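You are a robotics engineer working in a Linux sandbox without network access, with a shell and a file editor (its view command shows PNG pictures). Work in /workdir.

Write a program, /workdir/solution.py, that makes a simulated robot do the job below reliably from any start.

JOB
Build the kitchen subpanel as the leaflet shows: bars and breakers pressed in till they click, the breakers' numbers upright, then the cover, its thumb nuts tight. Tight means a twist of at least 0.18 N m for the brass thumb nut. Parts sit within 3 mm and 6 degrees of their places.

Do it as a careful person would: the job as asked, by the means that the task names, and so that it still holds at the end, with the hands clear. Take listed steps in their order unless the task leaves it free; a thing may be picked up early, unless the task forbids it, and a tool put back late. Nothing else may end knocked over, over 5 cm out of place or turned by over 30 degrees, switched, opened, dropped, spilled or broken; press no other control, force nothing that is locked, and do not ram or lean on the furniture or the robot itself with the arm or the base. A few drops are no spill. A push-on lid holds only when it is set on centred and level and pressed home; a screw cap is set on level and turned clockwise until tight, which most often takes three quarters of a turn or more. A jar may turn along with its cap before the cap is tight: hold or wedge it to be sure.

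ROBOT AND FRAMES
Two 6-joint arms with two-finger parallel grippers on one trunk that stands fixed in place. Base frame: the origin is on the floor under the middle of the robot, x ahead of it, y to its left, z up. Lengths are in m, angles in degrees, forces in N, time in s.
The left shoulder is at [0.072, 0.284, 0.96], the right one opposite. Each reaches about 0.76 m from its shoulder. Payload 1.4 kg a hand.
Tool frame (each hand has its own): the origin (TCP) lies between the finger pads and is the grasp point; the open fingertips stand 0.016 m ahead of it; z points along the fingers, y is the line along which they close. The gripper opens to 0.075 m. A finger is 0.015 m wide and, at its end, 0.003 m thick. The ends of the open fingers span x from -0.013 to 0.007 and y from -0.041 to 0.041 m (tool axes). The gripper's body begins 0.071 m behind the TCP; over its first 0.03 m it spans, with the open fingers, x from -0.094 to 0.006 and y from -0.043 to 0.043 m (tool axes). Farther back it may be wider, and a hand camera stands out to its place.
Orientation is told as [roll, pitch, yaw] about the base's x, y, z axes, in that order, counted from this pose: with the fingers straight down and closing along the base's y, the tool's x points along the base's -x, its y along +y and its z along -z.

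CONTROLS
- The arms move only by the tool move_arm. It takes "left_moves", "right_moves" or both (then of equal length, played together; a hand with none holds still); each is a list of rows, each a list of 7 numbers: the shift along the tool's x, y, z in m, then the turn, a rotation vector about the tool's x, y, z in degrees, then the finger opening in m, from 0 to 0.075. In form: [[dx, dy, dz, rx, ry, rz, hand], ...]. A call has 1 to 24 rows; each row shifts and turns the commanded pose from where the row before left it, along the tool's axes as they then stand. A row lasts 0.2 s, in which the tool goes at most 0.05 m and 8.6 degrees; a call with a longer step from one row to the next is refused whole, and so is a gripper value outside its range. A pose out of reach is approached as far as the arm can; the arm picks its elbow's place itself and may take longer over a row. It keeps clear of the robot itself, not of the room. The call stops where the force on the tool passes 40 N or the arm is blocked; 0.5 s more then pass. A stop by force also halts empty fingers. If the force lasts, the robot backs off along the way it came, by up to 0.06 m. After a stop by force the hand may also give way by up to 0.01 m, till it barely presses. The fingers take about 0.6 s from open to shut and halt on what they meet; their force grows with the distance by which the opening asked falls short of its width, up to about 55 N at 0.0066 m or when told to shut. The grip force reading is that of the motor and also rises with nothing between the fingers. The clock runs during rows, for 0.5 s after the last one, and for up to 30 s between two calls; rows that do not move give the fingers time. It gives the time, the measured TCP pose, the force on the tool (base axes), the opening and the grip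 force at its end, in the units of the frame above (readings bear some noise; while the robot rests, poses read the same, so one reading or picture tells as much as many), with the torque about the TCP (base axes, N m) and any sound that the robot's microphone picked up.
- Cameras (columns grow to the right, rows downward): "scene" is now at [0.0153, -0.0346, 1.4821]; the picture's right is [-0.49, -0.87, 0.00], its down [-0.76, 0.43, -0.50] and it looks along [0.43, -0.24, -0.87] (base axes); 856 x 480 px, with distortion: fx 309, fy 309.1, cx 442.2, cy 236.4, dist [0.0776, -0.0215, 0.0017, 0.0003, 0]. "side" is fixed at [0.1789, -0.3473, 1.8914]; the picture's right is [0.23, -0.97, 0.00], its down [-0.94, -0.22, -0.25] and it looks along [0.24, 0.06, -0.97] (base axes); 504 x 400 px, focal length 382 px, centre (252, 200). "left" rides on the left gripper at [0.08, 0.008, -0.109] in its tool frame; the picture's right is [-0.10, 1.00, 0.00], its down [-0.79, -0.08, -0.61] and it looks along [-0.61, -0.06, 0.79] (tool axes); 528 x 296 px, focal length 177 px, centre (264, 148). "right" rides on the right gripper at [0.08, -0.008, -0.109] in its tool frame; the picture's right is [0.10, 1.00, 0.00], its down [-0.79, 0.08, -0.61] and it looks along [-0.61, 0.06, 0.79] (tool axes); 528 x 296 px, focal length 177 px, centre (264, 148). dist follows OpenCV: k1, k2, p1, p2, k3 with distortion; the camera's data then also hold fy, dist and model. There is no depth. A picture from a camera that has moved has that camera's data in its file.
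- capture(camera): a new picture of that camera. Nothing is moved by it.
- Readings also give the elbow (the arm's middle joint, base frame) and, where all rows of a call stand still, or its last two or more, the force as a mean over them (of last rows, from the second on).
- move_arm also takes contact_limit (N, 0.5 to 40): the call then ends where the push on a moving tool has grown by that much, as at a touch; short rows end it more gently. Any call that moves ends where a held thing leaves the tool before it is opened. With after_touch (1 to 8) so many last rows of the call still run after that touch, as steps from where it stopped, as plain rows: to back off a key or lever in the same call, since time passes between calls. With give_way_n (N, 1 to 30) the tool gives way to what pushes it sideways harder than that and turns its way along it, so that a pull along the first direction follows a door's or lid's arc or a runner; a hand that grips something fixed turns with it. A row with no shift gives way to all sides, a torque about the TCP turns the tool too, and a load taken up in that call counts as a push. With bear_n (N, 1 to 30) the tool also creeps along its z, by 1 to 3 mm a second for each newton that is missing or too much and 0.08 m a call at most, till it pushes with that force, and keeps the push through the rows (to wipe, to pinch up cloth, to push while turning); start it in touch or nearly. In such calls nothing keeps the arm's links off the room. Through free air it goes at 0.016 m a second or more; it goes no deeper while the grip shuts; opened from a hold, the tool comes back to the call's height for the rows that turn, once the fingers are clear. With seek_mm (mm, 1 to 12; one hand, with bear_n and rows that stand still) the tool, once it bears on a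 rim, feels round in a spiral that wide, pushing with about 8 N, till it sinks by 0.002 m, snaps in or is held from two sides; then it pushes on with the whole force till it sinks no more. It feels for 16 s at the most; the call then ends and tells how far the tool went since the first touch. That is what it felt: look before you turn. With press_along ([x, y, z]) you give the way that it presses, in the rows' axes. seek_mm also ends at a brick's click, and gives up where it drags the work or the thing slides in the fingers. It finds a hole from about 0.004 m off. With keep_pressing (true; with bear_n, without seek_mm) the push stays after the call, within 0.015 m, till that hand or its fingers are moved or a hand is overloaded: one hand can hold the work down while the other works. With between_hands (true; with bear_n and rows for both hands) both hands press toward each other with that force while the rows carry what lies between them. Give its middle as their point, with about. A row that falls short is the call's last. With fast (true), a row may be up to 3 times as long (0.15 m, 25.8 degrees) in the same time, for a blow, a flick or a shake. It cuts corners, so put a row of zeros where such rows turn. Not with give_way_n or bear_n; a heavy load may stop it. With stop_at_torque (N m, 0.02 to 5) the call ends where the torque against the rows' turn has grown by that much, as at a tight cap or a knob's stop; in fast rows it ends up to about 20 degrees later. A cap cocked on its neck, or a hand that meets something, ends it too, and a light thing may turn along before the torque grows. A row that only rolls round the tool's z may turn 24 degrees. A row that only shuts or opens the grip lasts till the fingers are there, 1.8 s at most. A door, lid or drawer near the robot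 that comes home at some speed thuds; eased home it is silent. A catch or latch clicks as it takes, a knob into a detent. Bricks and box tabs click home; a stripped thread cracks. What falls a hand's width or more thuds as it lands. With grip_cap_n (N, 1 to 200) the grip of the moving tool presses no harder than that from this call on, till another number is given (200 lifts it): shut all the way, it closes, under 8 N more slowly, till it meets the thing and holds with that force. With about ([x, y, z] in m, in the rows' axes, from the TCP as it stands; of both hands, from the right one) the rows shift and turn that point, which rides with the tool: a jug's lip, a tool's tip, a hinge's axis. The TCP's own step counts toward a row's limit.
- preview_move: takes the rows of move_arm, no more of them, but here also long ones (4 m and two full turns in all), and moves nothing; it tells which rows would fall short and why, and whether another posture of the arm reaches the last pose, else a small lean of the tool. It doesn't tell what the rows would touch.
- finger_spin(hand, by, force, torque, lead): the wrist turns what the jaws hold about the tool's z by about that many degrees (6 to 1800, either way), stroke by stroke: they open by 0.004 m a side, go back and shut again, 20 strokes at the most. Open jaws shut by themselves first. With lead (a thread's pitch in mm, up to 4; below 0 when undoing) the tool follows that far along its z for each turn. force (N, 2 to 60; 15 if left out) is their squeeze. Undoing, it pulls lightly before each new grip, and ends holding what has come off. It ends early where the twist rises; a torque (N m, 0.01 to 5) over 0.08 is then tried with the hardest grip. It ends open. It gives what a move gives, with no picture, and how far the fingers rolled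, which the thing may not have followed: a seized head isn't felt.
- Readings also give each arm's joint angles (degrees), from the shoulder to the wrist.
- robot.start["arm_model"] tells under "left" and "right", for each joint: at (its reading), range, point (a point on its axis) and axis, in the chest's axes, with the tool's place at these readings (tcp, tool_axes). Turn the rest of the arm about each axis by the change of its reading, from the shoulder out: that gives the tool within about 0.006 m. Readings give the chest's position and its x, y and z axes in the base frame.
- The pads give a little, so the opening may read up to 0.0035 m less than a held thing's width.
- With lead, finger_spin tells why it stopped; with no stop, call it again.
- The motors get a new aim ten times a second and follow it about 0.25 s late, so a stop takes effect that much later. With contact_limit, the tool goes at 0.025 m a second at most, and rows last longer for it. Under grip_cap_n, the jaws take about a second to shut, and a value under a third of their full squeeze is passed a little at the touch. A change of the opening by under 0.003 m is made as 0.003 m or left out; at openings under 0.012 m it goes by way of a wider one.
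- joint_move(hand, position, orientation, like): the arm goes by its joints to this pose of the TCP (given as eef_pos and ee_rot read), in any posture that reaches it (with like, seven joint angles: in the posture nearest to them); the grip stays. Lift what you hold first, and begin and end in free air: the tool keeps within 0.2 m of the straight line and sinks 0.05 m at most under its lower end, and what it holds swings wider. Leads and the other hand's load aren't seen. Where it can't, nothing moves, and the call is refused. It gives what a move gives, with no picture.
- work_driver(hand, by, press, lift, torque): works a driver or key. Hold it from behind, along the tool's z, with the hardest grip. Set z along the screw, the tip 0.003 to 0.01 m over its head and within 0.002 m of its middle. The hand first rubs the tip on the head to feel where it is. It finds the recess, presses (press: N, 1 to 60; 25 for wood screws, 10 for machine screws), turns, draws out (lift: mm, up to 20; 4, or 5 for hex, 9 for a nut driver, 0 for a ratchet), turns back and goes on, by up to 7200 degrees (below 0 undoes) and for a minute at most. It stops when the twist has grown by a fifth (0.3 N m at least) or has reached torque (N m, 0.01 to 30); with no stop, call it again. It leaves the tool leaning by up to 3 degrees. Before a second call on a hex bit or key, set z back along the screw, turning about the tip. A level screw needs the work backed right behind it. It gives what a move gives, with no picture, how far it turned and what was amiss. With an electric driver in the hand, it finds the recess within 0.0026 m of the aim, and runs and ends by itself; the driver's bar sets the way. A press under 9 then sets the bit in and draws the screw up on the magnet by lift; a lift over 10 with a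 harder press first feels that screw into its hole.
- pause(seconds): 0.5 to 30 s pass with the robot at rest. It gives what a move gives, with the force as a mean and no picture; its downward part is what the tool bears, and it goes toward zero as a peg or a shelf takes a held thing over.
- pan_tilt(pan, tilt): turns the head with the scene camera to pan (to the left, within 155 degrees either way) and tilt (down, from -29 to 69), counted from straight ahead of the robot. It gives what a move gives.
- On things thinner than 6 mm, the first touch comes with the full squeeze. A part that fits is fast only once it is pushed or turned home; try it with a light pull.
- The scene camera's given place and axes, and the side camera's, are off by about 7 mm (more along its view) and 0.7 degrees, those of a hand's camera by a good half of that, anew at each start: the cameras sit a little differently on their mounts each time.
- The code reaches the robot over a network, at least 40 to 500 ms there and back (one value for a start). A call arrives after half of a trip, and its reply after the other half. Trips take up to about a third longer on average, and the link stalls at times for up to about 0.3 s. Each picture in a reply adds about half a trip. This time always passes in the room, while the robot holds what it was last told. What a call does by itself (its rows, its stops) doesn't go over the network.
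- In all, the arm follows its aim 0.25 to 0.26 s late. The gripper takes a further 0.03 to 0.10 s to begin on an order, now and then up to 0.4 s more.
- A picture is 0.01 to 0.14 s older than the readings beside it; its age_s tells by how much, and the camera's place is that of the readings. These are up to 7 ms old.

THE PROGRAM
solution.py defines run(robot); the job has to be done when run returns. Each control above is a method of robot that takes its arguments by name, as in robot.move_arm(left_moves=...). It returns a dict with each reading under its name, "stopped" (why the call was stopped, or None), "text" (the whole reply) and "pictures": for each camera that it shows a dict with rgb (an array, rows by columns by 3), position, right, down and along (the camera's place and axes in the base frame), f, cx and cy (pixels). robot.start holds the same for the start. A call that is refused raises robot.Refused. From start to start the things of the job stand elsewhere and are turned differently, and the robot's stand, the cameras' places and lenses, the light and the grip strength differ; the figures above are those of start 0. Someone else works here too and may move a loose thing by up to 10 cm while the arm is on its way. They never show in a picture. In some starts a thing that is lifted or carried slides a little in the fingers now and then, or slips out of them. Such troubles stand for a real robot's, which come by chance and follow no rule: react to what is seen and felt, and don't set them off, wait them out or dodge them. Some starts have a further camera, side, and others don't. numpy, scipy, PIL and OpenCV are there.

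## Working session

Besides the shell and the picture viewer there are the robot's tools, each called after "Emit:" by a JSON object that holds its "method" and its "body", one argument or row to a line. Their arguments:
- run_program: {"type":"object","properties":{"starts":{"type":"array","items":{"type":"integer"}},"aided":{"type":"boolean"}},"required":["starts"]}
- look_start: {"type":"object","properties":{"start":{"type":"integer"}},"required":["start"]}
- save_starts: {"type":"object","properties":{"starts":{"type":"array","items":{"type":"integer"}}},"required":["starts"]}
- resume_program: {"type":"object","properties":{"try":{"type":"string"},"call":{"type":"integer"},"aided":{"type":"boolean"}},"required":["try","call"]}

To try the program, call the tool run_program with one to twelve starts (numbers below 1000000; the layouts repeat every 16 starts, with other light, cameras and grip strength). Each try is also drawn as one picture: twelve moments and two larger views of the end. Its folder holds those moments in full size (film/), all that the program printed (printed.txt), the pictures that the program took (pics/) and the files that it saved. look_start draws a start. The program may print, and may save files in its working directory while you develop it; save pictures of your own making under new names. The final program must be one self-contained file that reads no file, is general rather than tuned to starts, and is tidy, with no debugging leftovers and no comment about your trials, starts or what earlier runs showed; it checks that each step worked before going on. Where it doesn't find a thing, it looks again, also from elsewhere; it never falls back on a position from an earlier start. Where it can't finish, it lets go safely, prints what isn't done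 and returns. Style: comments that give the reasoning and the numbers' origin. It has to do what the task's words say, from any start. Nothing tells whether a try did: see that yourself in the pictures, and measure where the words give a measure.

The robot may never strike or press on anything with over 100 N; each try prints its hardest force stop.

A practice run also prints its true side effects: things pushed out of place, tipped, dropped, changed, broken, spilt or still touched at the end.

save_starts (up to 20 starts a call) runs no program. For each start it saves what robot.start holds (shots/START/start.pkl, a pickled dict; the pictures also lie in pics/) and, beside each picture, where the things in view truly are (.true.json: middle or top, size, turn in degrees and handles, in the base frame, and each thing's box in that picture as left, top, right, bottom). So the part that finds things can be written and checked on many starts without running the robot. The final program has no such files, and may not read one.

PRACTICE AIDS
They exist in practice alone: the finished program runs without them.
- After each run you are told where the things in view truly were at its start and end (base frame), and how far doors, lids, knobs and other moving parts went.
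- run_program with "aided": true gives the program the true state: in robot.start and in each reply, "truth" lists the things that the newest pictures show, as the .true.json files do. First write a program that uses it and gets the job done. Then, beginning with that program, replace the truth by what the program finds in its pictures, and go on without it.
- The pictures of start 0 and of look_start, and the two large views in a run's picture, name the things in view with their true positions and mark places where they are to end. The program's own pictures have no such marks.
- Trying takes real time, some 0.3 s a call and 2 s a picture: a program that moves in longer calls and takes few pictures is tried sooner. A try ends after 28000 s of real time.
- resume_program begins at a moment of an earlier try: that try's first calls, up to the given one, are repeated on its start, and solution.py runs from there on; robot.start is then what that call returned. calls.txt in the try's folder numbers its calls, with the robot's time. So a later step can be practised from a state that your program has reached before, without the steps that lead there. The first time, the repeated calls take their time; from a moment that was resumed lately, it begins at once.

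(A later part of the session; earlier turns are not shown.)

```bash
cd /workdir; cat src/plan.py src/arm.py
```

```text
from search import *


def lookout(T):
    """Where the tool waits, and its camera looks, before it goes to the grasp T."""
    return up(back(T, 0.03), 0.025)


def crowding(gap):
    """A cost for little room: none from 5 mm on, and no go under 1 mm, the arm's usual error."""
    return np.where(gap > 0.001, 3 * np.maximum(1 - gap / 0.005, 0) ** 2, np.inf)


def room_at(kind, poses, solids):
    """The gap between the solids and a part at each of these poses, all of one way to rest."""
    points = kind.footprint(kind.rest(poses[0]))
    return clearance(apply(poses, points), np.zeros(len(points)), solids[1:])


def stops_for(cell, thing, without=(), avoid=None):
    """Poses on the bench in which a thing may be put down, well apart and near enough to an arm, and a toll for each."""
    kind, solids = thing.kind, cell.solids(thing, *without)
    grid = lattice((BENCH_FRONT + 0.05, -0.56, 0.012), (0.1, 0.44, 0.012), 0.012)[::2]
    P = apply(cell.box, grid)
    hulls = [([(np.min([b[0] for b in blocks], 0), np.max([b[1] for b in blocks], 0))], T) for blocks, T in solids[1:]]
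    room = clearance(P[:, None], np.zeros(1), hulls, 0.2) - np.sort(kind.size)[1] / 2
    reach = np.min([np.linalg.norm(P[:, :2] - base[:2], axis=1) for base in BASE.values()], 0)
    score = np.where((room > 0.004) & (reach < 0.56), np.minimum(room, 0.07) - 0.02 * np.abs(grid[:, 1]), -np.inf)
    if avoid is not None:
        score[np.linalg.norm(P - avoid, axis=1) < 0.18] = -np.inf
    spots = foremost(pose(P * (1, 1, 0) + (0, 0, BENCH)), score, 18, 0.06).reshape(-1, 1, 4, 4)
    stops = [(spots @ pose(R=rot(2, rad(np.arange(0, 360, 30)))) @ T).reshape(-1, 4, 4) for T in kind.rests]
    gaps = np.concatenate([room_at(kind, poses, solids) if len(poses) else [] for poses in stops])
    tolls = 0.6 * (1 - gaps / 0.03) + np.repeat(kind.fees, len(stops[0]))
    return np.concatenate(stops)[gaps > 0.007], tolls[gaps > 0.007]


def tightness(arms, tools, widths, solids):
    """For each arm, the cost of the little room that it has at these grasps and on its way from them."""
    openings = np.minimum(widths + 0.008, 0.075)
    gap = np.minimum(hand_gap(tools, openings, solids[1:]), hand_gap(lookout(tools), openings, solids) - 0.004)
    gap = np.minimum(gap, hand_gap(tools, openings, solids[:1]) + 0.002)
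    return [crowding(np.minimum(gap, clearance(link_balls(arm, arm.solve(tools)[0]), np.full(5, 0.04), solids)))
            + 0.2 * strain(*arm.solve(lookout(tools))) for arm in arms]


def plan(cell, thing, goals, fees, entry=None, without=()):
    """The cheapest way to bring a thing to one of the goal poses, with stops on the bench to take it anew.

    Returns the cost and the steps, each (arm, grasp number, pose to take it at, pose to leave it at)."""
    kind, solids = thing.kind, cell.solids(thing, *without)
    stops, tolls = stops_for(cell, thing, without)
    starts = thing.T @ kind.turns
    poses, first, last = np.concatenate([starts, stops, goals]), len(starts), len(starts) + len(stops)
    usable = kind.clear[kind.rest(poses)]
    usable[:first] = True
    if entry is not None:
        usable[last:] = kind.final
    cost, (p, g) = np.full((2,) + usable.shape, np.inf, np.float32), np.nonzero(usable)
    for a, arm in enumerate(cell.arms):
        tools = poses[p] @ kind.tools[g]
        cost[a, p, g] = strain(*arm.solve(tools)) + (kind.risks + thing.mishaps)[g] / 2 + 0.3 * (1 + tools[:, 2, 2])
        if entry is not None:
            fit = p >= last
            cost[a, p[fit], g[fit]] += strain(*arm.solve(entry @ tools[fit]), 0.5) / 2

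    def check(p):
        """Adds what takes long to work out, and so is worked out only for poses that a plan wants."""
        g = np.nonzero(np.isfinite(cost[:, p]).any(0))[0]
        if len(g):
            cost[:, p, g] += tightness(cell.arms, poses[p] @ kind.tools[g], kind.widths[g], solids)

    checked = set()
    while True:
        # What it costs from each pose on, by going back from the goals; each pick costs 1.5.
        togo = [np.r_[np.full(last, np.inf), fees].astype(np.float32)]
        for _ in range(4):
            held = (cost + togo[-1][:, None]).min(1, keepdims=True)
            togo.append(np.r_[((cost + held).min((0, 2)) + 1.5)[:last] + np.r_[np.zeros(first), tolls], fees].astype(np.float32))
        p, steps = togo[-1][:first].argmin(), []
        total, wanted = togo[-1][p], {p}
        if not np.isfinite(total):
            return total, None
        while p < last:
            ahead = cost + togo[-2 - len(steps)][:, None]
            a, g = np.unravel_index((cost[:, p] + ahead.min(1)).argmin(), cost[:, p].shape)
            order = np.argsort(ahead[a, :, g])[:6]
            steps.append((cell.arms[a], g, poses[p], poses[order[0]]))
            p = order[0]
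            wanted |= {p} if p in checked else set(order)
        if wanted <= checked:
            return total, steps
        for p in (wanted | set(range(first)) | set(range(last, len(poses))[:24])) - checked:
            check(p)
            checked.add(p)


def drag_hand(cell, points, solids):
    """The cost, the arm, the poses of its shut gripper and the point of that which best follow these points on top of a thing."""
    yaws, leans, rolls = rad(np.mgrid[-45:46:15, 0:71:7, -110:111:22].reshape(3, -1))
    options = []
    for arm in cell.arms:
        R = rot(2, np.arctan2(*(points.mean(0) - BASE[arm.hand])[1::-1]) + yaws) @ rot(1, -leans) @ rot(2, rolls) @ DOWN
        low = FINGERS[((R @ FINGERS[:, :3].T)[:, 2] - FINGERS[:, 3]).argmin(1)]
        tips = low[:, :3] - low[:, 3:4] * R[:, 2]
        tools = pose(points[:, None] - (R @ tips[..., None])[..., 0], R)
        cost = strain(*arm.solve(tools)).max(0) + strain(*arm.solve(lookout(tools[0]))) / 4 + leans / 2 + 200 * np.maximum(0.014 - tips[:, 2], 0)
        for some in np.array_split(np.argsort(cost)[:min(np.isfinite(cost).sum(), 240)], 6):
            if len(some):
                costs = cost[some] + crowding(hand_gap(up(tools[:, some], 0.005).reshape(-1, 4, 4), 0.0, solids).reshape(-1, len(some)).min(0))
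                k = some[costs.argmin()]
                options.append((costs.min(), arm, tools[:, k], tips[k]))
                if costs.min() <= cost[some[-1]]:
                    break
    return min(options, key=lambda option: option[0], default=(np.inf,))


def pulls(kind, T, solids):
    """What straight pulls with a fingertip on top can do to a part that rests at T: (pose after, start, end) for each.

    The part follows the finger like a trailer. How fast it swings round was measured on a breaker."""
    rest = kind.rests[kind.rest(T)]
    half, middle = np.abs(rest[:3, :3]) @ kind.size / 2, apply(rest, kind.middle)
    flat, starts = np.array([(0, 0, 0), (1, 0, 0), (-1, 0, 0), (0, 1, 0), (0, -1, 0)]) * 0.0055, []
    for spot in middle + half * (0.7, 0.7, 0) * np.mgrid[-1:2, -1:2, 0:1].reshape(3, -1).T:
        depths = np.array([cast(p + (0, 0, 1), np.array([[0, 0, -1.0]]), [(kind.shape, rest)], 0)[0][0] for p in spot + flat])
        if np.ptp(depths) < 0.001 and spot[2] + 1 - depths[0] > 0.001:
            starts.append(apply(T @ inv(rest), spot + (0, 0, 1 - depths[0])))
    angles = rad(np.arange(0, 360, 30))
    steps = np.tile(0.015 * np.c_[np.cos(angles), np.sin(angles), 0 * angles], (len(starts), 1))
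    starts = np.repeat(np.reshape(starts, (-1, 3)), len(angles), 0)
    poses, ends, found = np.tile(T, (len(starts), 1, 1)), starts, []
    least = min(room_at(kind, T[None], solids)[0] - 0.0005, 0.005)
    for _ in range(12):
        if len(poses):
            lever = (ends - apply(poses, kind.centre[None])[:, 0]) * (1, 1, 0)
            turn = np.cross(lever, steps)[:, 2] / (1.2 * half[:2] @ half[:2] + (lever ** 2).sum(1))
            poses, ends = pose(ends + steps, rot(2, turn)) @ pose(-ends) @ poses, ends + steps
            free = (room_at(kind, poses, solids) > least) & (apply(inv(solids[0][1]), ends)[:, 0] > BENCH_FRONT + 0.05)
            poses, starts, ends, steps = poses[free], starts[free], ends[free], steps[free]
            found += zip(poses, starts, ends)
    return found


def plan_pull(cell, thing, without=()):
    """The cost of up to three pulls that bring a thing to where it is easy to take, and the first one's start and end."""
    kind, solids, rng = thing.kind, cell.solids(thing, *without), np.random.default_rng(len(cell.phantoms))
    g = kind.clear[kind.rest(thing.T)]

    def ease(T):
        tools = T @ kind.tools[g]
        costs = np.array([strain(*arm.solve(tools)) + (kind.risks + thing.mishaps)[g] for arm in cell.arms])
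        some = np.nonzero(costs.min(0) < 2)[0]
        return (costs[:, some] + tightness(cell.arms, tools[some], kind.widths[g][some], solids)).min() if len(some) else np.inf

    def hand_cost(T, start, end):
        return drag_hand(cell, np.linspace(start, end, 3), solids)[0]

    parents, seen = [(0.0, thing.T, None)], set()
    for _ in range(3):
        children = []
        for cost, T, first in parents:
            children += [(cost + 1 + 6 * np.linalg.norm(pull[2] - pull[1]), first or pull[1:], pull) for pull in pulls(kind, T, solids)]
        fresh, best = [], (np.inf, None)
        for cost, first, pull in sorted(children, key=lambda child: child[0]):
            key = tuple((pull[0][:2] / (0.4, 0.4, 0.4, 0.02)).round().ravel())
            if key not in seen and cost < best[0] - 0.5 and len(fresh) < 500:
                seen.add(key), fresh.append((cost, first, pull))
                # The swing is uncertain by some ten degrees.
                middle = apply(pull[0], kind.middle)
                for turn in (-0.17, 0.17):
                    if cost < best[0]:
                        cost += ease(pose(middle, rot(2, turn)) @ pose(-middle) @ pull[0]) / 2
                if cost < best[0]:
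                    best = min(best, (cost + hand_cost(*pull) / 2, first), key=lambda option: option[0])
        if best[1] is not None:
            return best
        parents = [(cost + hand_cost(*pull) / 2, pull[0], first) for cost, first, pull in (fresh[k] for k in rng.permutation(len(fresh))[:16])]
        parents = [parent for parent in parents if np.isfinite(parent[0])]
    return np.inf, None


def seat(x, y, z):
    return pose(np.array([x, y, z]) / 1000)


def blade(k):
    return seat(0, (4.5 - k) * PITCH, TRAY_FLOOR)


# The leaflet's steps 2 to 8: each part and its seat in the box's frame. Blades count from the left.
LEAFLET = ([("ground bar", seat(*POCKETS[0][:2], POCKET_FLOOR))] + [("neutral bar", seat(x, y, POCKET_FLOOR)) for x, y, _ in POCKETS[1:]]
           + [("green breaker", blade(3.5))] + [("red breaker", blade(k)) for k in (0, 5, 6)]
           + [("blue breaker", blade(k)) for k in (1, 7, 9)] + [("white breaker", blade(k)) for k in (2, 8)]
           + [("cover", seat(0, 0, RIM))] + [("thumb nut", seat(x, y, RIM + 2)) for x, y in STUDS])


# A nut drops down its stud till it is six turns of 1 mm from the cover.
THREAD, TURNS = 0.0056, 6


def neighbours(cell, S, width):
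    """The sides (1 left, -1 right) on which a breaker of this width has a fitted one next to its seat."""
    offsets = [(inv(S) @ t.T)[1, 3] for t in cell.things if t.home and "breaker" in t.name]
    return [np.sign(y) for y in offsets if abs(y) < width / 2 + 0.03]


def rolled(S, side, depth, roll, gap=0.0):
    """A breaker rolled towards one side: its low edge so deep under that neighbour's top, its face so far from it."""
    edge = pose((0, side * 0.0123, 0))
    return S @ pose((0, side * (0.0008 - gap - depth * np.tan(rad(roll))), 0.0603 - depth)) @ edge @ pose(R=rot(0, -side * rad(roll))) @ inv(edge)


def goals_for(cell, name, S):
    """The poses in which a part may be let go over its seat S, a fee for each, and the move back to where it comes from."""
    kind = KINDS[name]
    if "bar" in name:
        # Beyond the upright hand's reach a bar goes in tilted on its near edge; under 31 degrees it falls onto its foot.
        tilts, edge = np.arange(0, 25, 4), pose((-0.007, 0, 0))
        poses = S @ pose(np.outer(tilts > 0, (-0.001, 0, 0))) @ edge @ pose(R=rot(1, -rad(tilts))) @ inv(edge)
        return (poses[:, None] @ kind.turns).reshape(-1, 4, 4), np.repeat((tilts / 12) ** 2, 2), pose((0, 0, 0.012))
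    if "breaker" in name:
        sides, goal = neighbours(cell, S, kind.size[1]), up(S, 0.014)
        return goal[None], np.zeros(1), (rolled(S, sides[0], -0.012, 7) if len(sides) == 2 else up(S, 0.05)) @ inv(goal)
    return up(S, 0.002 if name == "cover" else THREAD) @ kind.turns, np.zeros(len(kind.turns)), pose((0, 0, 0.025))
from parts import *

# Joint 1 has this much slack between motor and link.
SLACK = rad([0.15, 0, 0, 0, 0, 0])
# The joints' stiffness (N m a radian), from pressing on the bench, and how far each may jump when it breaks loose.
STIFFNESS, JUMP = np.array([85, 80, 80, 11.5, 11.5, 11]), rad([0.08, 0.3, 0.3, 0.1, 0.1, 0.1])
SUBSETS = np.indices((2,) * 6).reshape(6, -1).T.astype(bool)


def friction(q):
    """How far friction holds each joint behind its command. That of joints 2 and 4 grows with the weight they bear."""
    fore, hand = q[1] + q[2], q[1] + q[2] + q[3]
    load = 0.98 * np.sin(q[1]) + 0.54 * np.cos(fore) + 0.13 * np.sin(fore) - 0.19 * np.sin(hand)
    return rad([0.16, 0.12 + 0.5 * abs(load), 0.38, 0.17 + 0.3 * abs(np.sin(hand)), 0.35, 0.3])


class Setback(Exception):
    """A step did not go as meant; what is held has to be put down, and the bench looked at anew."""


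class Stopped(Setback):
    """The robot ended a move early."""


class Arm:
    """One arm: turns its readings into true poses, and true poses into rows of move_arm."""

    def __init__(self, robot, hand):
        self.robot, self.hand, self.mount = robot, hand, mount(hand)
        # Unknown and learnt from pictures: six joint offsets and the shift of the arm's base.
        self.bias, self.doubt = np.zeros(9), np.diag(np.r_[rad([2.0] * 6), [0.015] * 3] ** 2)
        self.fix, self.play, self.clicks = np.eye(4), np.zeros(6), 0
        self.load = 0.0  # the opening at which the fingers hold something
        self.wound = np.zeros(6)  # what the command has been moved on by without the tool following
        self.read = self.aim = reading(robot.start, hand)
        self.take(robot.start)
        self.opening = min(self.width, 0.075)

    def take(self, reply):
        read = reading(reply, self.hand)
        self.play = np.clip(self.play + read - self.read, -SLACK, SLACK)
        self.read, self.reply, self.width = read, reply, reply[self.hand + "_gripper_width"]
        self.force = np.array(reply.get(self.hand + "_mean force", reply[self.hand + "_ft_force"]))

    def joints(self):
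        return self.read - self.play + self.bias[:6]

    def place(self, joints):
        return self.fix @ pose(self.bias[6:]) @ forward(self.hand, joints)

    def tool(self):
        return self.place(self.joints())

    def solve(self, T):
        return inverse(self.hand, inv(self.fix @ pose(self.bias[6:])) @ T)

    def picture(self):
        cam = Camera(self.robot, self.hand)
        cam.T = self.tool() @ self.mount
        hide_gripper(cam, self.mount, self.width)
        return cam

    def learn(self, eye, spread):
        """Kalman update of the bias from a camera pose that a picture of the box gave."""
        def expected(bias):
            return pose(bias[6:]) @ forward(self.hand, self.read - self.play + bias[:6]) @ self.mount

        def gap(A, B):
            return np.r_[(inv(A) @ B)[:3, 3], logm(A[:3, :3].T @ B[:3, :3])]

        T = expected(self.bias)
        J = np.array([gap(T, expected(self.bias + 1e-5 * e)) / 1e-5 for e in np.eye(9)]).T
        # What constant offsets don't explain: about 1 mm and 0.2 degrees.
        S = J @ self.doubt @ J.T + spread + np.diag(np.r_[[0.001] * 3, rad([0.2] * 3)] ** 2)
        K = self.doubt @ J.T @ np.linalg.inv(S)
        self.bias, self.doubt = self.bias + K @ gap(T, eye), self.doubt - K @ S @ K.T

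    def believe(self, eye):
        """Takes a camera pose seen in a picture as the truth for the moves close by."""
        self.fix = eye @ inv(self.tool() @ self.mount) @ self.fix

    def rows(self, joints, shift, turn):
        """How many rows of this shift (m) and turn (degrees) each step between the joint angles takes."""
        T = forward(self.hand, joints)
        D = inv(T[:-1]) @ T[1:]
        return np.maximum(np.linalg.norm(D[:, :3, 3], axis=1) / shift, np.linalg.norm(logm(D[:, :3, :3]), axis=1) / rad(turn))

    def follow(self, joints, speed=0.2, touch=False, bend=0.0, turning=37, **options):
        """Runs through true joint angles at this speed (m/s) and turning (degrees/s) at most.

        With touch, the way may end against something."""
        way = np.array([self.joints()] + list(joints))
        fine = np.concatenate([way[:1]] + [np.linspace(a, b, 25)[1:] for a, b in zip(way, way[1:])])
        rows = np.r_[0, np.cumsum(self.rows(fine, 0.2 * speed, 0.2 * turning) + 1e-9)]
        marks = np.linspace(0, rows[-1], int(rows[-1]) + 2)
        way = np.stack([np.interp(marks, rows, column) for column in fine.T], 1)
        # Each moving joint is led by its friction and slack; one that is to stay keeps its command, if that is in bounds.
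        lead, aims, band = np.zeros(6), [self.aim], friction(self.read)
        for k in range(1, len(way)):
            step = way[min(k + 1, len(way) - 1)] - way[k - 1]
            lead = np.where(np.abs(step) > rad(0.06), np.sign(step), lead)
            stay = self.read + np.clip(self.aim - self.read, -band, band) + way[k] - way[0]
            aims.append(bend + np.where(lead == 0, stay, way[k] - self.bias[:6] + lead * (friction(way[k]) + SLACK)))
        self.drive(aims, lead, touch, **options)
        self.wound = np.zeros(6)

    def drive(self, aims, lead, touch=False, **options):
        """Runs the aims, and then works out where the command stands: it drifts by about 0.3 mm per root of mm moved."""
        before = self.read
        self.command(aims, **options)
        band, moved = friction(self.read), self.read - before
        # In free air each joint is inside its friction band, and one that has moved as it was led is near the edge.
        lag = np.clip(aims[-1] - self.read, -band, band)
        lag += 0.6 * (moved * lead > rad(0.12)) * (lead * band - lag)
        self.aim = aims[-1] if touch else self.read + lag
        self.wound = self.wound + aims[-1] - self.aim

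    def command(self, aims, shift=0.048, **options):
        """Sends joint aims as rows, split to stay within this shift and within what move_arm takes (0.05 m, 8.6 degrees)."""
        pieces = self.rows(np.array(aims), shift, 8.3).astype(int) + 1
        T = forward(self.hand, np.concatenate([aims[:1]] + [np.linspace(a, b, n + 1)[1:] for a, b, n in zip(aims, aims[1:], pieces)]))
        self.send([[*D[:3, 3], *np.degrees(logm(D[:3, :3])), self.opening] for D in inv(T[:-1]) @ T[1:]], **options)

    def send(self, moves, **options):
        for k in range(0, len(moves), 24):
            self.take(self.robot.move_arm(**{self.hand + "_moves": np.array(moves[k:k + 24], float).tolist()}, **options))
            self.clicks += "snap" in str(self.reply.get("heard"))
            if self.reply["stopped"]:
                self.aim = self.read
                raise Stopped(self.reply["stopped"])
            if self.width < self.load - 0.004:
                raise Setback("the fingers lost their hold")

    def line(self, *poses, speed=0.1, touch=False, bend=0.0):
        """Moves the tool along straight lines through true poses."""
        steps, start = [], self.tool()
        for T in poses:
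            shift, turn = T[:3, 3] - start[:3, 3], logm(start[:3, :3].T @ T[:3, :3])
            n = int(max(np.linalg.norm(shift) / 0.01, np.linalg.norm(turn) / rad(4))) + 1
            steps += [pose(start[:3, 3] + shift * k / n, start[:3, :3] @ expm(turn * k / n)) for k in range(1, n + 1)]
            start = T
        self.follow(self.solve(np.array(steps))[0], speed, touch, bend)

    def nudge(self, J, want):
        """One short move by want, to which the joints add J per radian. Returns what it was expected to bring.

        Turning a joint round takes its command through the friction band, and that way adds drift. So of all subsets
        of the joints the one with the least expected miss moves."""
        band, shifts, best = friction(self.read), jacobian(self.hand, self.read)[:3], (np.inf,)
        for subset in SUBSETS[1:]:
            A = J * subset
            step = np.linalg.solve(A.T @ A + 1e-4 * np.eye(6), A.T @ want)
            lead = np.sign(step) * subset
            extra = subset * (lead * (band + SLACK) - self.play - self.aim + self.read)
            cost = ((J @ step - want) ** 2).sum() + 2e-4 * min(np.linalg.norm(shifts @ (step + extra)), 0.02)
            cost += ((0.2 * J * extra) ** 2 + (A * JUMP) ** 2).sum()
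            if cost < best[0]:
                best = cost, step, extra, lead
        self.drive(np.linspace(self.aim, self.aim + best[1] + best[2], 3), best[3])
        return J @ best[1]

    def settle(self, T, within, about, height=0.25, turn=0.04, tries=4):
        """Short moves till a point of the tool is where it would be at T. Returns the miss that is left.

        Joint 2 has by far the most friction, so a miss along its arc counts only by the factor height, a turn by turn."""
        J, weights = jacobian(self.hand, self.joints(), about), np.diag([1, 1, height, turn, turn, turn])
        weights[:2, 2] = -J[:2, 1] / J[2, 1]
        if tries and np.linalg.norm(weights @ offset(self.tool(), T, about)) > 0.008:
            self.line(T)
        miss = weights @ offset(self.tool(), T, about)
        for _ in range(tries):
            if np.linalg.norm(miss) < within:
                break
            before, expected = miss, self.nudge(weights @ J, miss)
            miss = weights @ offset(self.tool(), T, about)
            if (before - miss) @ expected > 0.35 * expected @ expected:
                self.wound = np.zeros(6)
            elif (np.abs(self.wound) > 2 * friction(self.read) + rad(0.3)).any():
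                # More than friction holds the arm back: it touches something.
                self.aim = self.aim + self.wound
                self.relax()
                break
        return np.linalg.norm(miss)

    def over(self, T, height, about):
        """The pose from which joint 2 alone lowers a point of the tool by this height to where it is at T."""
        joints = self.solve(T)[0]
        joints[1] += height / jacobian(self.hand, joints, about)[2, 1]
        return self.place(joints)

    def bend(self, force, about):
        """How far the command has to lie beyond the joints for a point of the tool to bear with this force."""
        return np.asarray(force, float) @ jacobian(self.hand, self.joints(), about)[:3] / STIFFNESS

    def lower(self, T, about):
        """Sinks by joint 2 alone till a point of the tool is as low as at T, or bears on something. Returns the readings due.

        It isn't known how much of its friction band the command has yet to cross, so no step is longer than the way left."""
        lever, band, arm_moves = jacobian(self.hand, self.joints(), about)[2, 1], friction(self.read)[1], False
        for _ in range(5):
            left, aim = offset(self.tool(), T, about)[2] / lever, self.aim.copy()
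            if left < rad(0.1):
                break
            aim[1] += left
            self.command([self.aim, aim, aim], 0.006)
            share = 1 - offset(self.tool(), T, about)[2] / lever / left
            stuck, arm_moves = arm_moves and share < 0.4, arm_moves or share * left > rad(0.15)
            if arm_moves:
                aim[1] = self.read[1] + band if share > 0.6 else max(aim[1], self.read[1] + band)
            self.aim = aim
            if stuck or aim[1] > self.read[1] + 3 * band:
                break
        return self.read + np.eye(6)[1] * offset(self.tool(), T, about)[2] / lever

    def push(self, forces, about, joints, speed=0.05):
        """Sets the command off from these joint readings so that a point of the tool bears with each of the forces in turn."""
        aims = list(joints + self.bend(np.atleast_2d(forces), about) + friction(joints) * np.eye(6)[1])
        self.command([self.aim] + aims + aims[-1:] * 2, 0.2 * speed)
        self.aim = aims[-1]

    def relax(self):
        """Takes the command back to where the tool is, so that it doesn't spring when it comes free."""
        band = friction(self.read) / 2
        self.drive([self.aim, self.read + np.clip(self.aim - self.read, -band, band)], np.zeros(6), True)
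        self.wound = np.zeros(6)

    def grip(self, opening, **options):
        self.opening, self.load = float(np.clip(opening, 0, 0.075)), 0.0
        self.send([[0] * 6 + [self.opening]], **options)
```

```bash
cd /workdir; cat src/cell.py src/search.py
```

```text
from colours import *
from devlog import *  #dev


class Thing:
    """A part: its pose T (None: not known), whether a close look bore that out, and whether it is fitted."""

    def __init__(self, name, T=None):
        self.name, self.T, self.sure, self.home = name, T, False, False
        self.mishaps = 0.0  # per grasp: how much went wrong with it or one like it

    kind = property(lambda self: KINDS[self.name])
    shape = property(lambda self: self.kind.shape)
    middle = property(lambda self: apply(self.T, self.kind.middle))


def planar(T, shift, turn, tip=0.0):
    """Prior spread (columns of a twist in T's axes) of a thing that rests on a level face."""
    R = T[:3, :3].T
    return np.block([[R * (shift, shift, tip * 0.03), np.zeros((3, 3))], [np.zeros((3, 3)), R * (tip, tip, turn)]])


def diagonal(*roots):
    return scipy.linalg.block_diag(*roots)


def loose(shift, turn):
    return np.diag([shift] * 3 + [rad(turn)] * 3)


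class Cell:
    """The robot, what is known of the bench, and the moves and looks that all steps are made of."""

    def __init__(self, robot):
        self.robot, self.box, self.things, self.bench_colours = robot, None, [], {}
        self.arms = [Arm(robot, "left"), Arm(robot, "right")]
        # The thing in a hand, and the tool's pose in that thing's frame: as last seen, and as it was gripped.
        self.held = self.grasp = self.anchor = None
        self.phantoms = []  # where a closer look showed that a thing is not

    foot = property(lambda self: inv(self.grasp)[:3, 3])
    clicks = property(lambda self: sum(arm.clicks for arm in self.arms))

    def solids(self, *without):
        top = [block("bench", (1000 * BENCH_FRONT, 250), 950, (-50, 0))]
        return [(top, self.box), (BOX_SOLID, self.box), (TRUNK, np.eye(4))] + [([b], self.box) for b in FURNISHINGS] + [
            (t.kind.blocks, t.T) for t in self.things if t.T is not None and t is not self.held and t not in without]

    def balls(self, arm):
        balls = hand_balls(arm.width)
        if self.held and arm.load:
            load = apply(inv(self.grasp), lattice(self.held.shape.low, self.held.shape.high, 0.025))
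            balls = np.r_[balls, np.c_[load, np.zeros(len(load))]]
        return balls

    def park(self, arm):
        goal = rad([65 if arm.hand == "left" else -65, -10, 10, -8, 0, 0])
        if np.abs(arm.joints() - goal).max() > rad(10):
            if self.box is None:
                arm.follow([np.r_[arm.joints()[0], goal[1:]], goal])
            else:
                self.travel(arm, goal)

    def travel(self, arm, goal):
        """Goes to these joint angles, with the other arm out of the way."""
        if abs(goal[0] - rad(65 if arm.hand == "left" else -65)) > 1e-9:
            self.park(self.arms[1 - self.arms.index(arm)])
        arm.fix = np.eye(4)
        way = route(arm, goal, self.solids(), self.balls(arm))
        if way is None:
            raise Setback("no clear way for the arm")
        arm.follow(way)

    def viewpoint(self, arm, target, eye, roll=None, room=0.029):
        """Joint angles that bring the camera near the eye point, with the target above the fingers in its picture."""
        rng = np.random.default_rng(0)
        eyes = eye + rng.normal(size=(6000, 3)) * rng.uniform(0, 0.12, (6000, 1))
        sight = target - eyes
        sight /= np.linalg.norm(sight, axis=1, keepdims=True)
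        right = np.cross(rng.normal(size=sight.shape), sight)
        right /= np.linalg.norm(right, axis=1, keepdims=True)
        T = pose(eyes, np.stack([right, np.cross(sight, right), sight], -1) @ rot(0, rad(-21))) @ inv(arm.mount)
        joints, spare = arm.solve(T)
        cost = np.linalg.norm(eyes - eye, axis=1) + 0.03 * strain(joints, spare) + 0.01 * np.abs(joints[:, 4])
        cost += 0.01 * np.abs(joints[:, 5]) if roll is None else 0.05 * np.abs(joints[:, 5] - roll)
        order = np.argsort(cost)[:min(300, np.isfinite(cost).sum())]
        balls = self.balls(arm)
        clear = order[clearance(apply(T[order], balls[:, :3]), balls[:, 3], self.solids() + self.unseen()) > room]
        return joints[clear[0]] if len(clear) else None

    def unseen(self):
        """Till all things are found, the whole bench counts as covered to the height of the tallest."""
        known = self.things and all(t.T is not None for t in self.things)
        return [] if known else [([block("bench", 250, 950, (0, 105))], self.box)]

    def scene(self, cam=None, arm=None):
        """All placed things as (shape, pose), the box first, and the Things that go with them."""
        if self.held and arm:
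            self.held.T = cam.T @ inv(arm.mount) @ inv(self.grasp)
        placed = [t for t in self.things if t.T is not None and (arm or t is not self.held)]
        return [(BOX, self.box)] + [(t.shape, t.T) for t in placed], [None] + placed

    def locate(self, arm, cam, shift=0.003, turn=0.5):
        """Corrects the camera's pose by the box and what is fixed in it, if enough of that shows."""
        shapes, things = self.scene(cam, arm)
        guess = cam.T
        fit = Fit(cam, shapes, [k for k, t in enumerate(things) if t is None or t.home], [], loose(shift, turn), BENCH)
        self.last_locate = (fit.count, fit.share[0], fit.x * 1e3)  #dev
        if fit.count < 150 or fit.share[0] < 0.4:
            cam.T = guess
            return None
        arm.learn(cam.T, fit.spread)
        arm.believe(cam.T)
        return fit

    def calibrate(self, arm):
        """Four views of the box from different postures give the camera's mount and the joints' offsets."""
        side, views = 1 if arm.hand == "left" else -1, []
        for dx, dy, height, roll in ((-0.15, 0.1, 0.32, 0), (-0.05, 0.15, 0.27, 70), (-0.2, 0, 0.24, -60), (0, 0.05, 0.29, 0)):
            joints = self.viewpoint(arm, apply(self.box, (0, 0, 0.03)), apply(self.box, (dx, side * dy, height)), side * rad(roll))
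            if joints is not None:
                self.travel(arm, joints)
                views.append((arm.picture(), arm.read, arm.play))
        arm.mount = true_mount(arm.hand, [v[0] for v in views], arm.width)
        for k, (cam, arm.read, arm.play) in enumerate(views):
            arm.fix = np.eye(4)
            cam.T = arm.tool() @ arm.mount
            hide_gripper(cam, arm.mount, arm.width)
            self.locate(arm, cam, *((0.015, 2.5) if k == 0 else (0.007, 1.2)))
        return [v[0] for v in views]

    def refit(self, arm, cam, thing, shift=0.004, turn=4, tip=0.0):
        """Refines the pose of a resting thing in a picture. Returns the share of its edges that were found."""
        shapes, things = self.scene(cam, arm)
        k = things.index(thing)
        fit = Fit(cam, shapes, [k], [k], diagonal(np.zeros((6, 0)), planar(thing.T, shift, rad(turn), rad(tip))), BENCH)
        thing.T = fit.things[k][1]
        return fit
from cell import *

BENCH_TOP = [block("bench", (1000 * BENCH_FRONT, 215), (-660, 600), (-1, 0))]


def head_picture(cell, pan):
    for arm in cell.arms:
        cell.park(arm)
    cell.robot.pan_tilt(pan=float(pan), tilt=52)
    cam = Camera(cell.robot, "scene")
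    for arm in cell.arms:
        joints = chain(arm.hand, arm.joints())
        links = np.concatenate([np.linspace(a[:3, 3], b[:3, 3], 5) for a, b in zip(joints, joints[1:])])
        cover_up(cam.hidden, cam, [([block("body", 60, 60, 60)], pose(p)) for p in links])
    return cam


def find_box(cell):
    """Finds the box by its copper and its edges. Its pose as the head camera gives it anchors all that follows."""
    look, rng = Look(BOX, "copper"), np.random.default_rng(0)
    for pan in (-5, -30, 20, -15, 10):
        cam = head_picture(cell, pan)
        P = cam.on_plane(np.stack(np.meshgrid(np.arange(cam.w), np.arange(cam.h)), -1), BENCH)
        cam.free = (1 - cam.hidden) * (np.abs(P[..., 0] - 0.58) < 0.33) * (np.abs(P[..., 1]) < 0.75)
        # Wherever the robot stands, the strip 0.4 to 0.64 m ahead of it is mostly bare bench.
        weigh_colours(cam, bench_colour(cam.image[(np.abs(P[..., 0] - 0.52) < 0.12) & (np.abs(P[..., 1]) < 0.9)]))
        seeds = look.seeds([cam], [np.eye(4)], 12000, rng)
        seeds = seeds[seeds[:, 0, 0] > 0.85]
        if len(seeds):
            rough = look.climb([cam], seeds, rng)[0][0]
            root = diagonal(np.zeros((6, 0)), np.diag([0.008, 0.008, 0.004, 0.003, 0.003, 0.04]))
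            fit = max((Fit(cam, [(BOX, pose(shift) @ rough)], [0], [0], root, BENCH)
                       for shift in ((0, 0, 0), (0, 0.012, 0), (0, -0.012, 0), (-0.008, 0, 0))), key=lambda f: f.share[0])
            if fit.share[0] > 0.45:
                T = fit.things[0][1]
                cell.box = pose((*T[:2, 3], BENCH), rot(2, logm(T[:3, :3])[2]))
                cam.T = cell.box @ inv(T) @ cam.T
                return cam
    return None


def head_view(cell, turn):
    """A picture from the head, turned by so many degrees from the box, with the camera's pose corrected by the box."""
    cam = head_picture(cell, np.degrees(np.arctan2(cell.box[1, 3], cell.box[0, 3])) + turn)
    shapes, things = cell.scene()
    Fit(cam, shapes, [k for k, t in enumerate(things) if t is None or t.home], [], loose(0.005, 0.5), BENCH)
    return cam


def hand_view(cell, arm, target, eye):
    """A picture from a hand; target and eye are in the box's frame."""
    joints = cell.viewpoint(arm, apply(cell.box, target), apply(cell.box, eye))
    if joints is None:
        return []
    cell.travel(arm, joints)
    cam = arm.picture()
    cell.locate(arm, cam)
    return [cam]


def claim(cell, cam, *without):
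    """Frees those pixels of a picture for the search that show bench top, or parts other than those known."""
    first = cam.bench is None
    if first:
        cam.bench = cover_up(np.zeros_like(cam.hidden), cam, [(BENCH_TOP, cell.box)]) * (1 - cam.hidden)
        cam.bench *= 1 - cover_up(np.zeros_like(cam.hidden), cam, [(FURNISHINGS + [block("steel", 103, 153, (0, RIM))], cell.box)])
    known = [([(lo - 0.002, hi + 0.002) for lo, hi, *_ in t.kind.blocks], t.T) for t in cell.things if t.T is not None and t not in without and t is not cell.held]
    cam.free = cam.bench * (1 - cover_up(np.zeros_like(cam.hidden), cam, known))
    if first:
        # A picture with little bench in it goes by the last one of its camera that had enough.
        if cam.free.sum() > 6000:
            cell.bench_colours[cam.name] = bench_colour(cam.image[cam.free > 0])
        weigh_colours(cam, cell.bench_colours.get(cam.name, COLOURS[0, 0]))


def detect(cell, cams, thing, near=None, within=0.15):
    """The best-supported resting poses for a thing among the unclaimed pixels, the best first."""
    look, rng = look_of(thing.name), np.random.default_rng(0)
    for cam in cams:
        claim(cell, cam, thing)
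    seeds = look.seeds(cams, thing.kind.rests, 3000, rng)
    if near is not None:
        seeds = seeds[np.linalg.norm(apply(seeds, look.middle[None])[:, 0] - near, axis=1) < within]
    # No thing stands inside another: its core, 8 mm in from each face, has to be clear of them all.
    core = look.middle + np.maximum(thing.kind.size / 2 - 0.008, 0) * (np.indices((3, 3, 3)).reshape(3, -1).T - 1)
    seeds = seeds[clearance(apply(seeds, core), np.zeros(len(core)), cell.solids(thing)[1:]) > 0]
    if near is None:
        for name, middle in cell.phantoms:
            seeds = seeds[(name != thing.name) | (np.linalg.norm(apply(seeds, look.middle[None])[:, 0] - middle, axis=1) > 0.025)]
    if not len(seeds):
        return []
    poses, scores, agreements = look.climb(cams, seeds, rng)
    return list(poses[(agreements > 0.2) & (scores > 0.6 * scores[0])])


def weigh_poses(cell, arm, cam, thing, poses):
    """Draws the scene pixel by pixel with the thing at each pose.

    Returns per pose: by how much it beats the scene without the thing, per pixel of it, and the number of those pixels."""
    shapes, things = cell.scene(cam, arm)
    mask = cover_up(np.zeros_like(cam.hidden), cam, [([(thing.shape.low, thing.shape.high)], T) for T in poses]) * (1 - cam.hidden)
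    step = int(mask.sum() / 4000) + 1
    v, u = np.argwhere(mask)[::step].T
    eye, rays = cam.T[:3, 3], cam.rays(np.c_[u, v])
    behind, paint, up, _ = cast(eye, rays, [s for s, t in zip(shapes, things) if t is not thing], BENCH)
    # Bench in deep shade looks like a side of it.
    without, rows = np.maximum(cam.odds[v, u, 2 * paint + (up < 0.5)], np.where(paint == 0, cam.odds[v, u, 1], -1)), []
    for T in poses:
        dist, paint, up, which = cast(eye, rays, [(thing.shape, T)], BENCH)
        front = (which == 0) & (dist < behind)
        rows.append((step * (cam.odds[v, u, 2 * paint + (up < 0.5)] - without)[front].sum(), step * front.sum()))
    return np.array(rows, float).T


def examine(cell, arm, cam, thing, reach=0.02):
    """Sets a thing's pose by a close picture, trying it also the other way round. Returns whether it is there."""
    claim(cell, cam, thing)
    old = thing.T
    poses = [old] + ([] if thing.sure else detect(cell, [cam], thing, thing.middle, reach)[:3])
    found = []
    for T in poses:
        for flip in (0, np.pi) if "breaker" in thing.name and not thing.sure else (0,):
            thing.T = T @ pose((0, 0, 0), rot(2, flip))
            fit = cell.refit(arm, cam, thing)
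            found.append((thing.T, fit.share.max()))
    gains, areas = weigh_poses(cell, arm, cam, thing, [T for T, _ in found])
    shares = np.array([share for _, share in found])
    k = (gains / (areas.max() + 1) + shares).argmax()
    note("examine", thing.name, fmt(gains / (areas + 1), 2), fmt(areas[k], 0), fmt(shares, 2), k, fmt(six(inv(old) @ found[k][0]), 0))  #dev
    show(cell, cam, [found[k][0]], thing)  #dev
    thing.sure = areas[k] > 150 and shares[k] > 0.3 and gains[k] / areas[k] + 2 * shares[k] > 1.1
    thing.T = found[k][0] if thing.sure else old
    return thing.sure


def refit_held(cell, arm, cam):
    """Finds the held thing's pose in the fingers. Between flat pads it can slide two ways and turn about the closing axis."""
    thing, rng, tool, cell.grasp = cell.held, np.random.default_rng(0), cam.T @ inv(arm.mount), cell.anchor
    shapes, things = cell.scene(cam, arm)
    k = things.index(thing)
    claim(cell, cam)
    cam.free = 1 - cam.hidden
    slides = pose(PAD + rng.normal(size=(3000, 3)) * (0.015, 0, 0.015), rot(1, rng.normal(size=3000) * 0.08)) @ pose(-PAD)
    slides = tool @ slides @ inv(cell.anchor)
    rough = foremost(slides, look_of(thing.name).score([cam], slides)[0], 3, 0.006)
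    # Blur makes a thing look nearer or farther, so along the line of sight a picture hardly outweighs the pose at the grip.
    ray = (cam.T[:3, 3] - thing.middle) @ thing.T[:3, :3]
    priors = [(thing.T, 0.0015 * (np.eye(3) - 0.65 * np.outer(ray, ray) / (ray @ ray)), 3)] + [(T, 0.003 * np.eye(3), 4) for T in rough]
    poses, shares = [], []
    for T, slide, doubt in priors:
        grasp, shapes[k] = inv(T) @ tool, (thing.shape, T)
        turn = grasp[:3, :3] * rad([0.7, doubt, 0.7])
        root = np.block([[slide @ grasp[:3, :3] * (1, 0.25, 1), np.cross(apply(grasp, PAD), turn.T).T], [np.zeros((3, 3)), turn]])
        fit = Fit(cam, shapes, [k], [k], diagonal(np.zeros((6, 0)), root), BENCH)
        poses.append(fit.things[k][1]), shares.append(fit.share[k])
    gains, areas = weigh_poses(cell, arm, cam, thing, poses)
    turns = np.linalg.norm(logm((inv(thing.T) @ poses)[:, :3, :3]), axis=1)
    merits = gains / (areas.max() + 1) + shares - 2 * turns ** 2 - 0.1 * (np.arange(len(poses)) > 0)
    best = merits.argmax()
    cell.last_held = (merits, np.array(shares), [inv(tool) @ T for T in poses], best)  #dev
    cell.grasp = inv(poses[best]) @ tool
    if best:
        cell.anchor = cell.grasp
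    return shares[best]


def survey_views(cell):
    """Pictures of the whole bench, in sets, each from other places than the one before."""
    left, right = cell.arms
    for shift in (0, 0.06, -0.05):
        cams = [head_view(cell, -18 + 250 * shift)]
        for arm, spots in ((left, ((0.14, 0.05), (-0.17, 0))), (right, ((0.14, -0.1), (0.08, -0.33), (-0.12, -0.42), (-0.16, -0.2)))):
            for x, y in spots:
                cams += hand_view(cell, arm, (x, y + shift, 0), (x - 0.03, y + 2 * shift, 0.26))
        yield cams


def find_missing(cell, cams):
    for thing in cell.things:
        if thing.T is None:
            thing.T, thing.sure = next(iter(detect(cell, cams, thing)), None), False
    return all(thing.T is not None for thing in cell.things)


def survey(cell, cams=()):
    """Looks over the bench till all things are found."""
    cams = list(cams)
    for more in survey_views(cell):
        cams += more
        if find_missing(cell, cams):
            break


def look_again(cell, arm, thing, centre):
    """Finds a thing that is not where it was: first from above that place, then over the whole bench."""
    thing.T, cams, (x, y, _) = None, [], apply(inv(cell.box), centre)
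    for dx, dy in ((-0.05, 0), (-0.08, 0.1), (-0.08, -0.1)):
        cams += hand_view(cell, arm, (x, y, 0), (x + dx, y + dy, 0.27))
        if len(cams) > 1 and find_missing(cell, cams):
            return
    survey(cell, cams)
```

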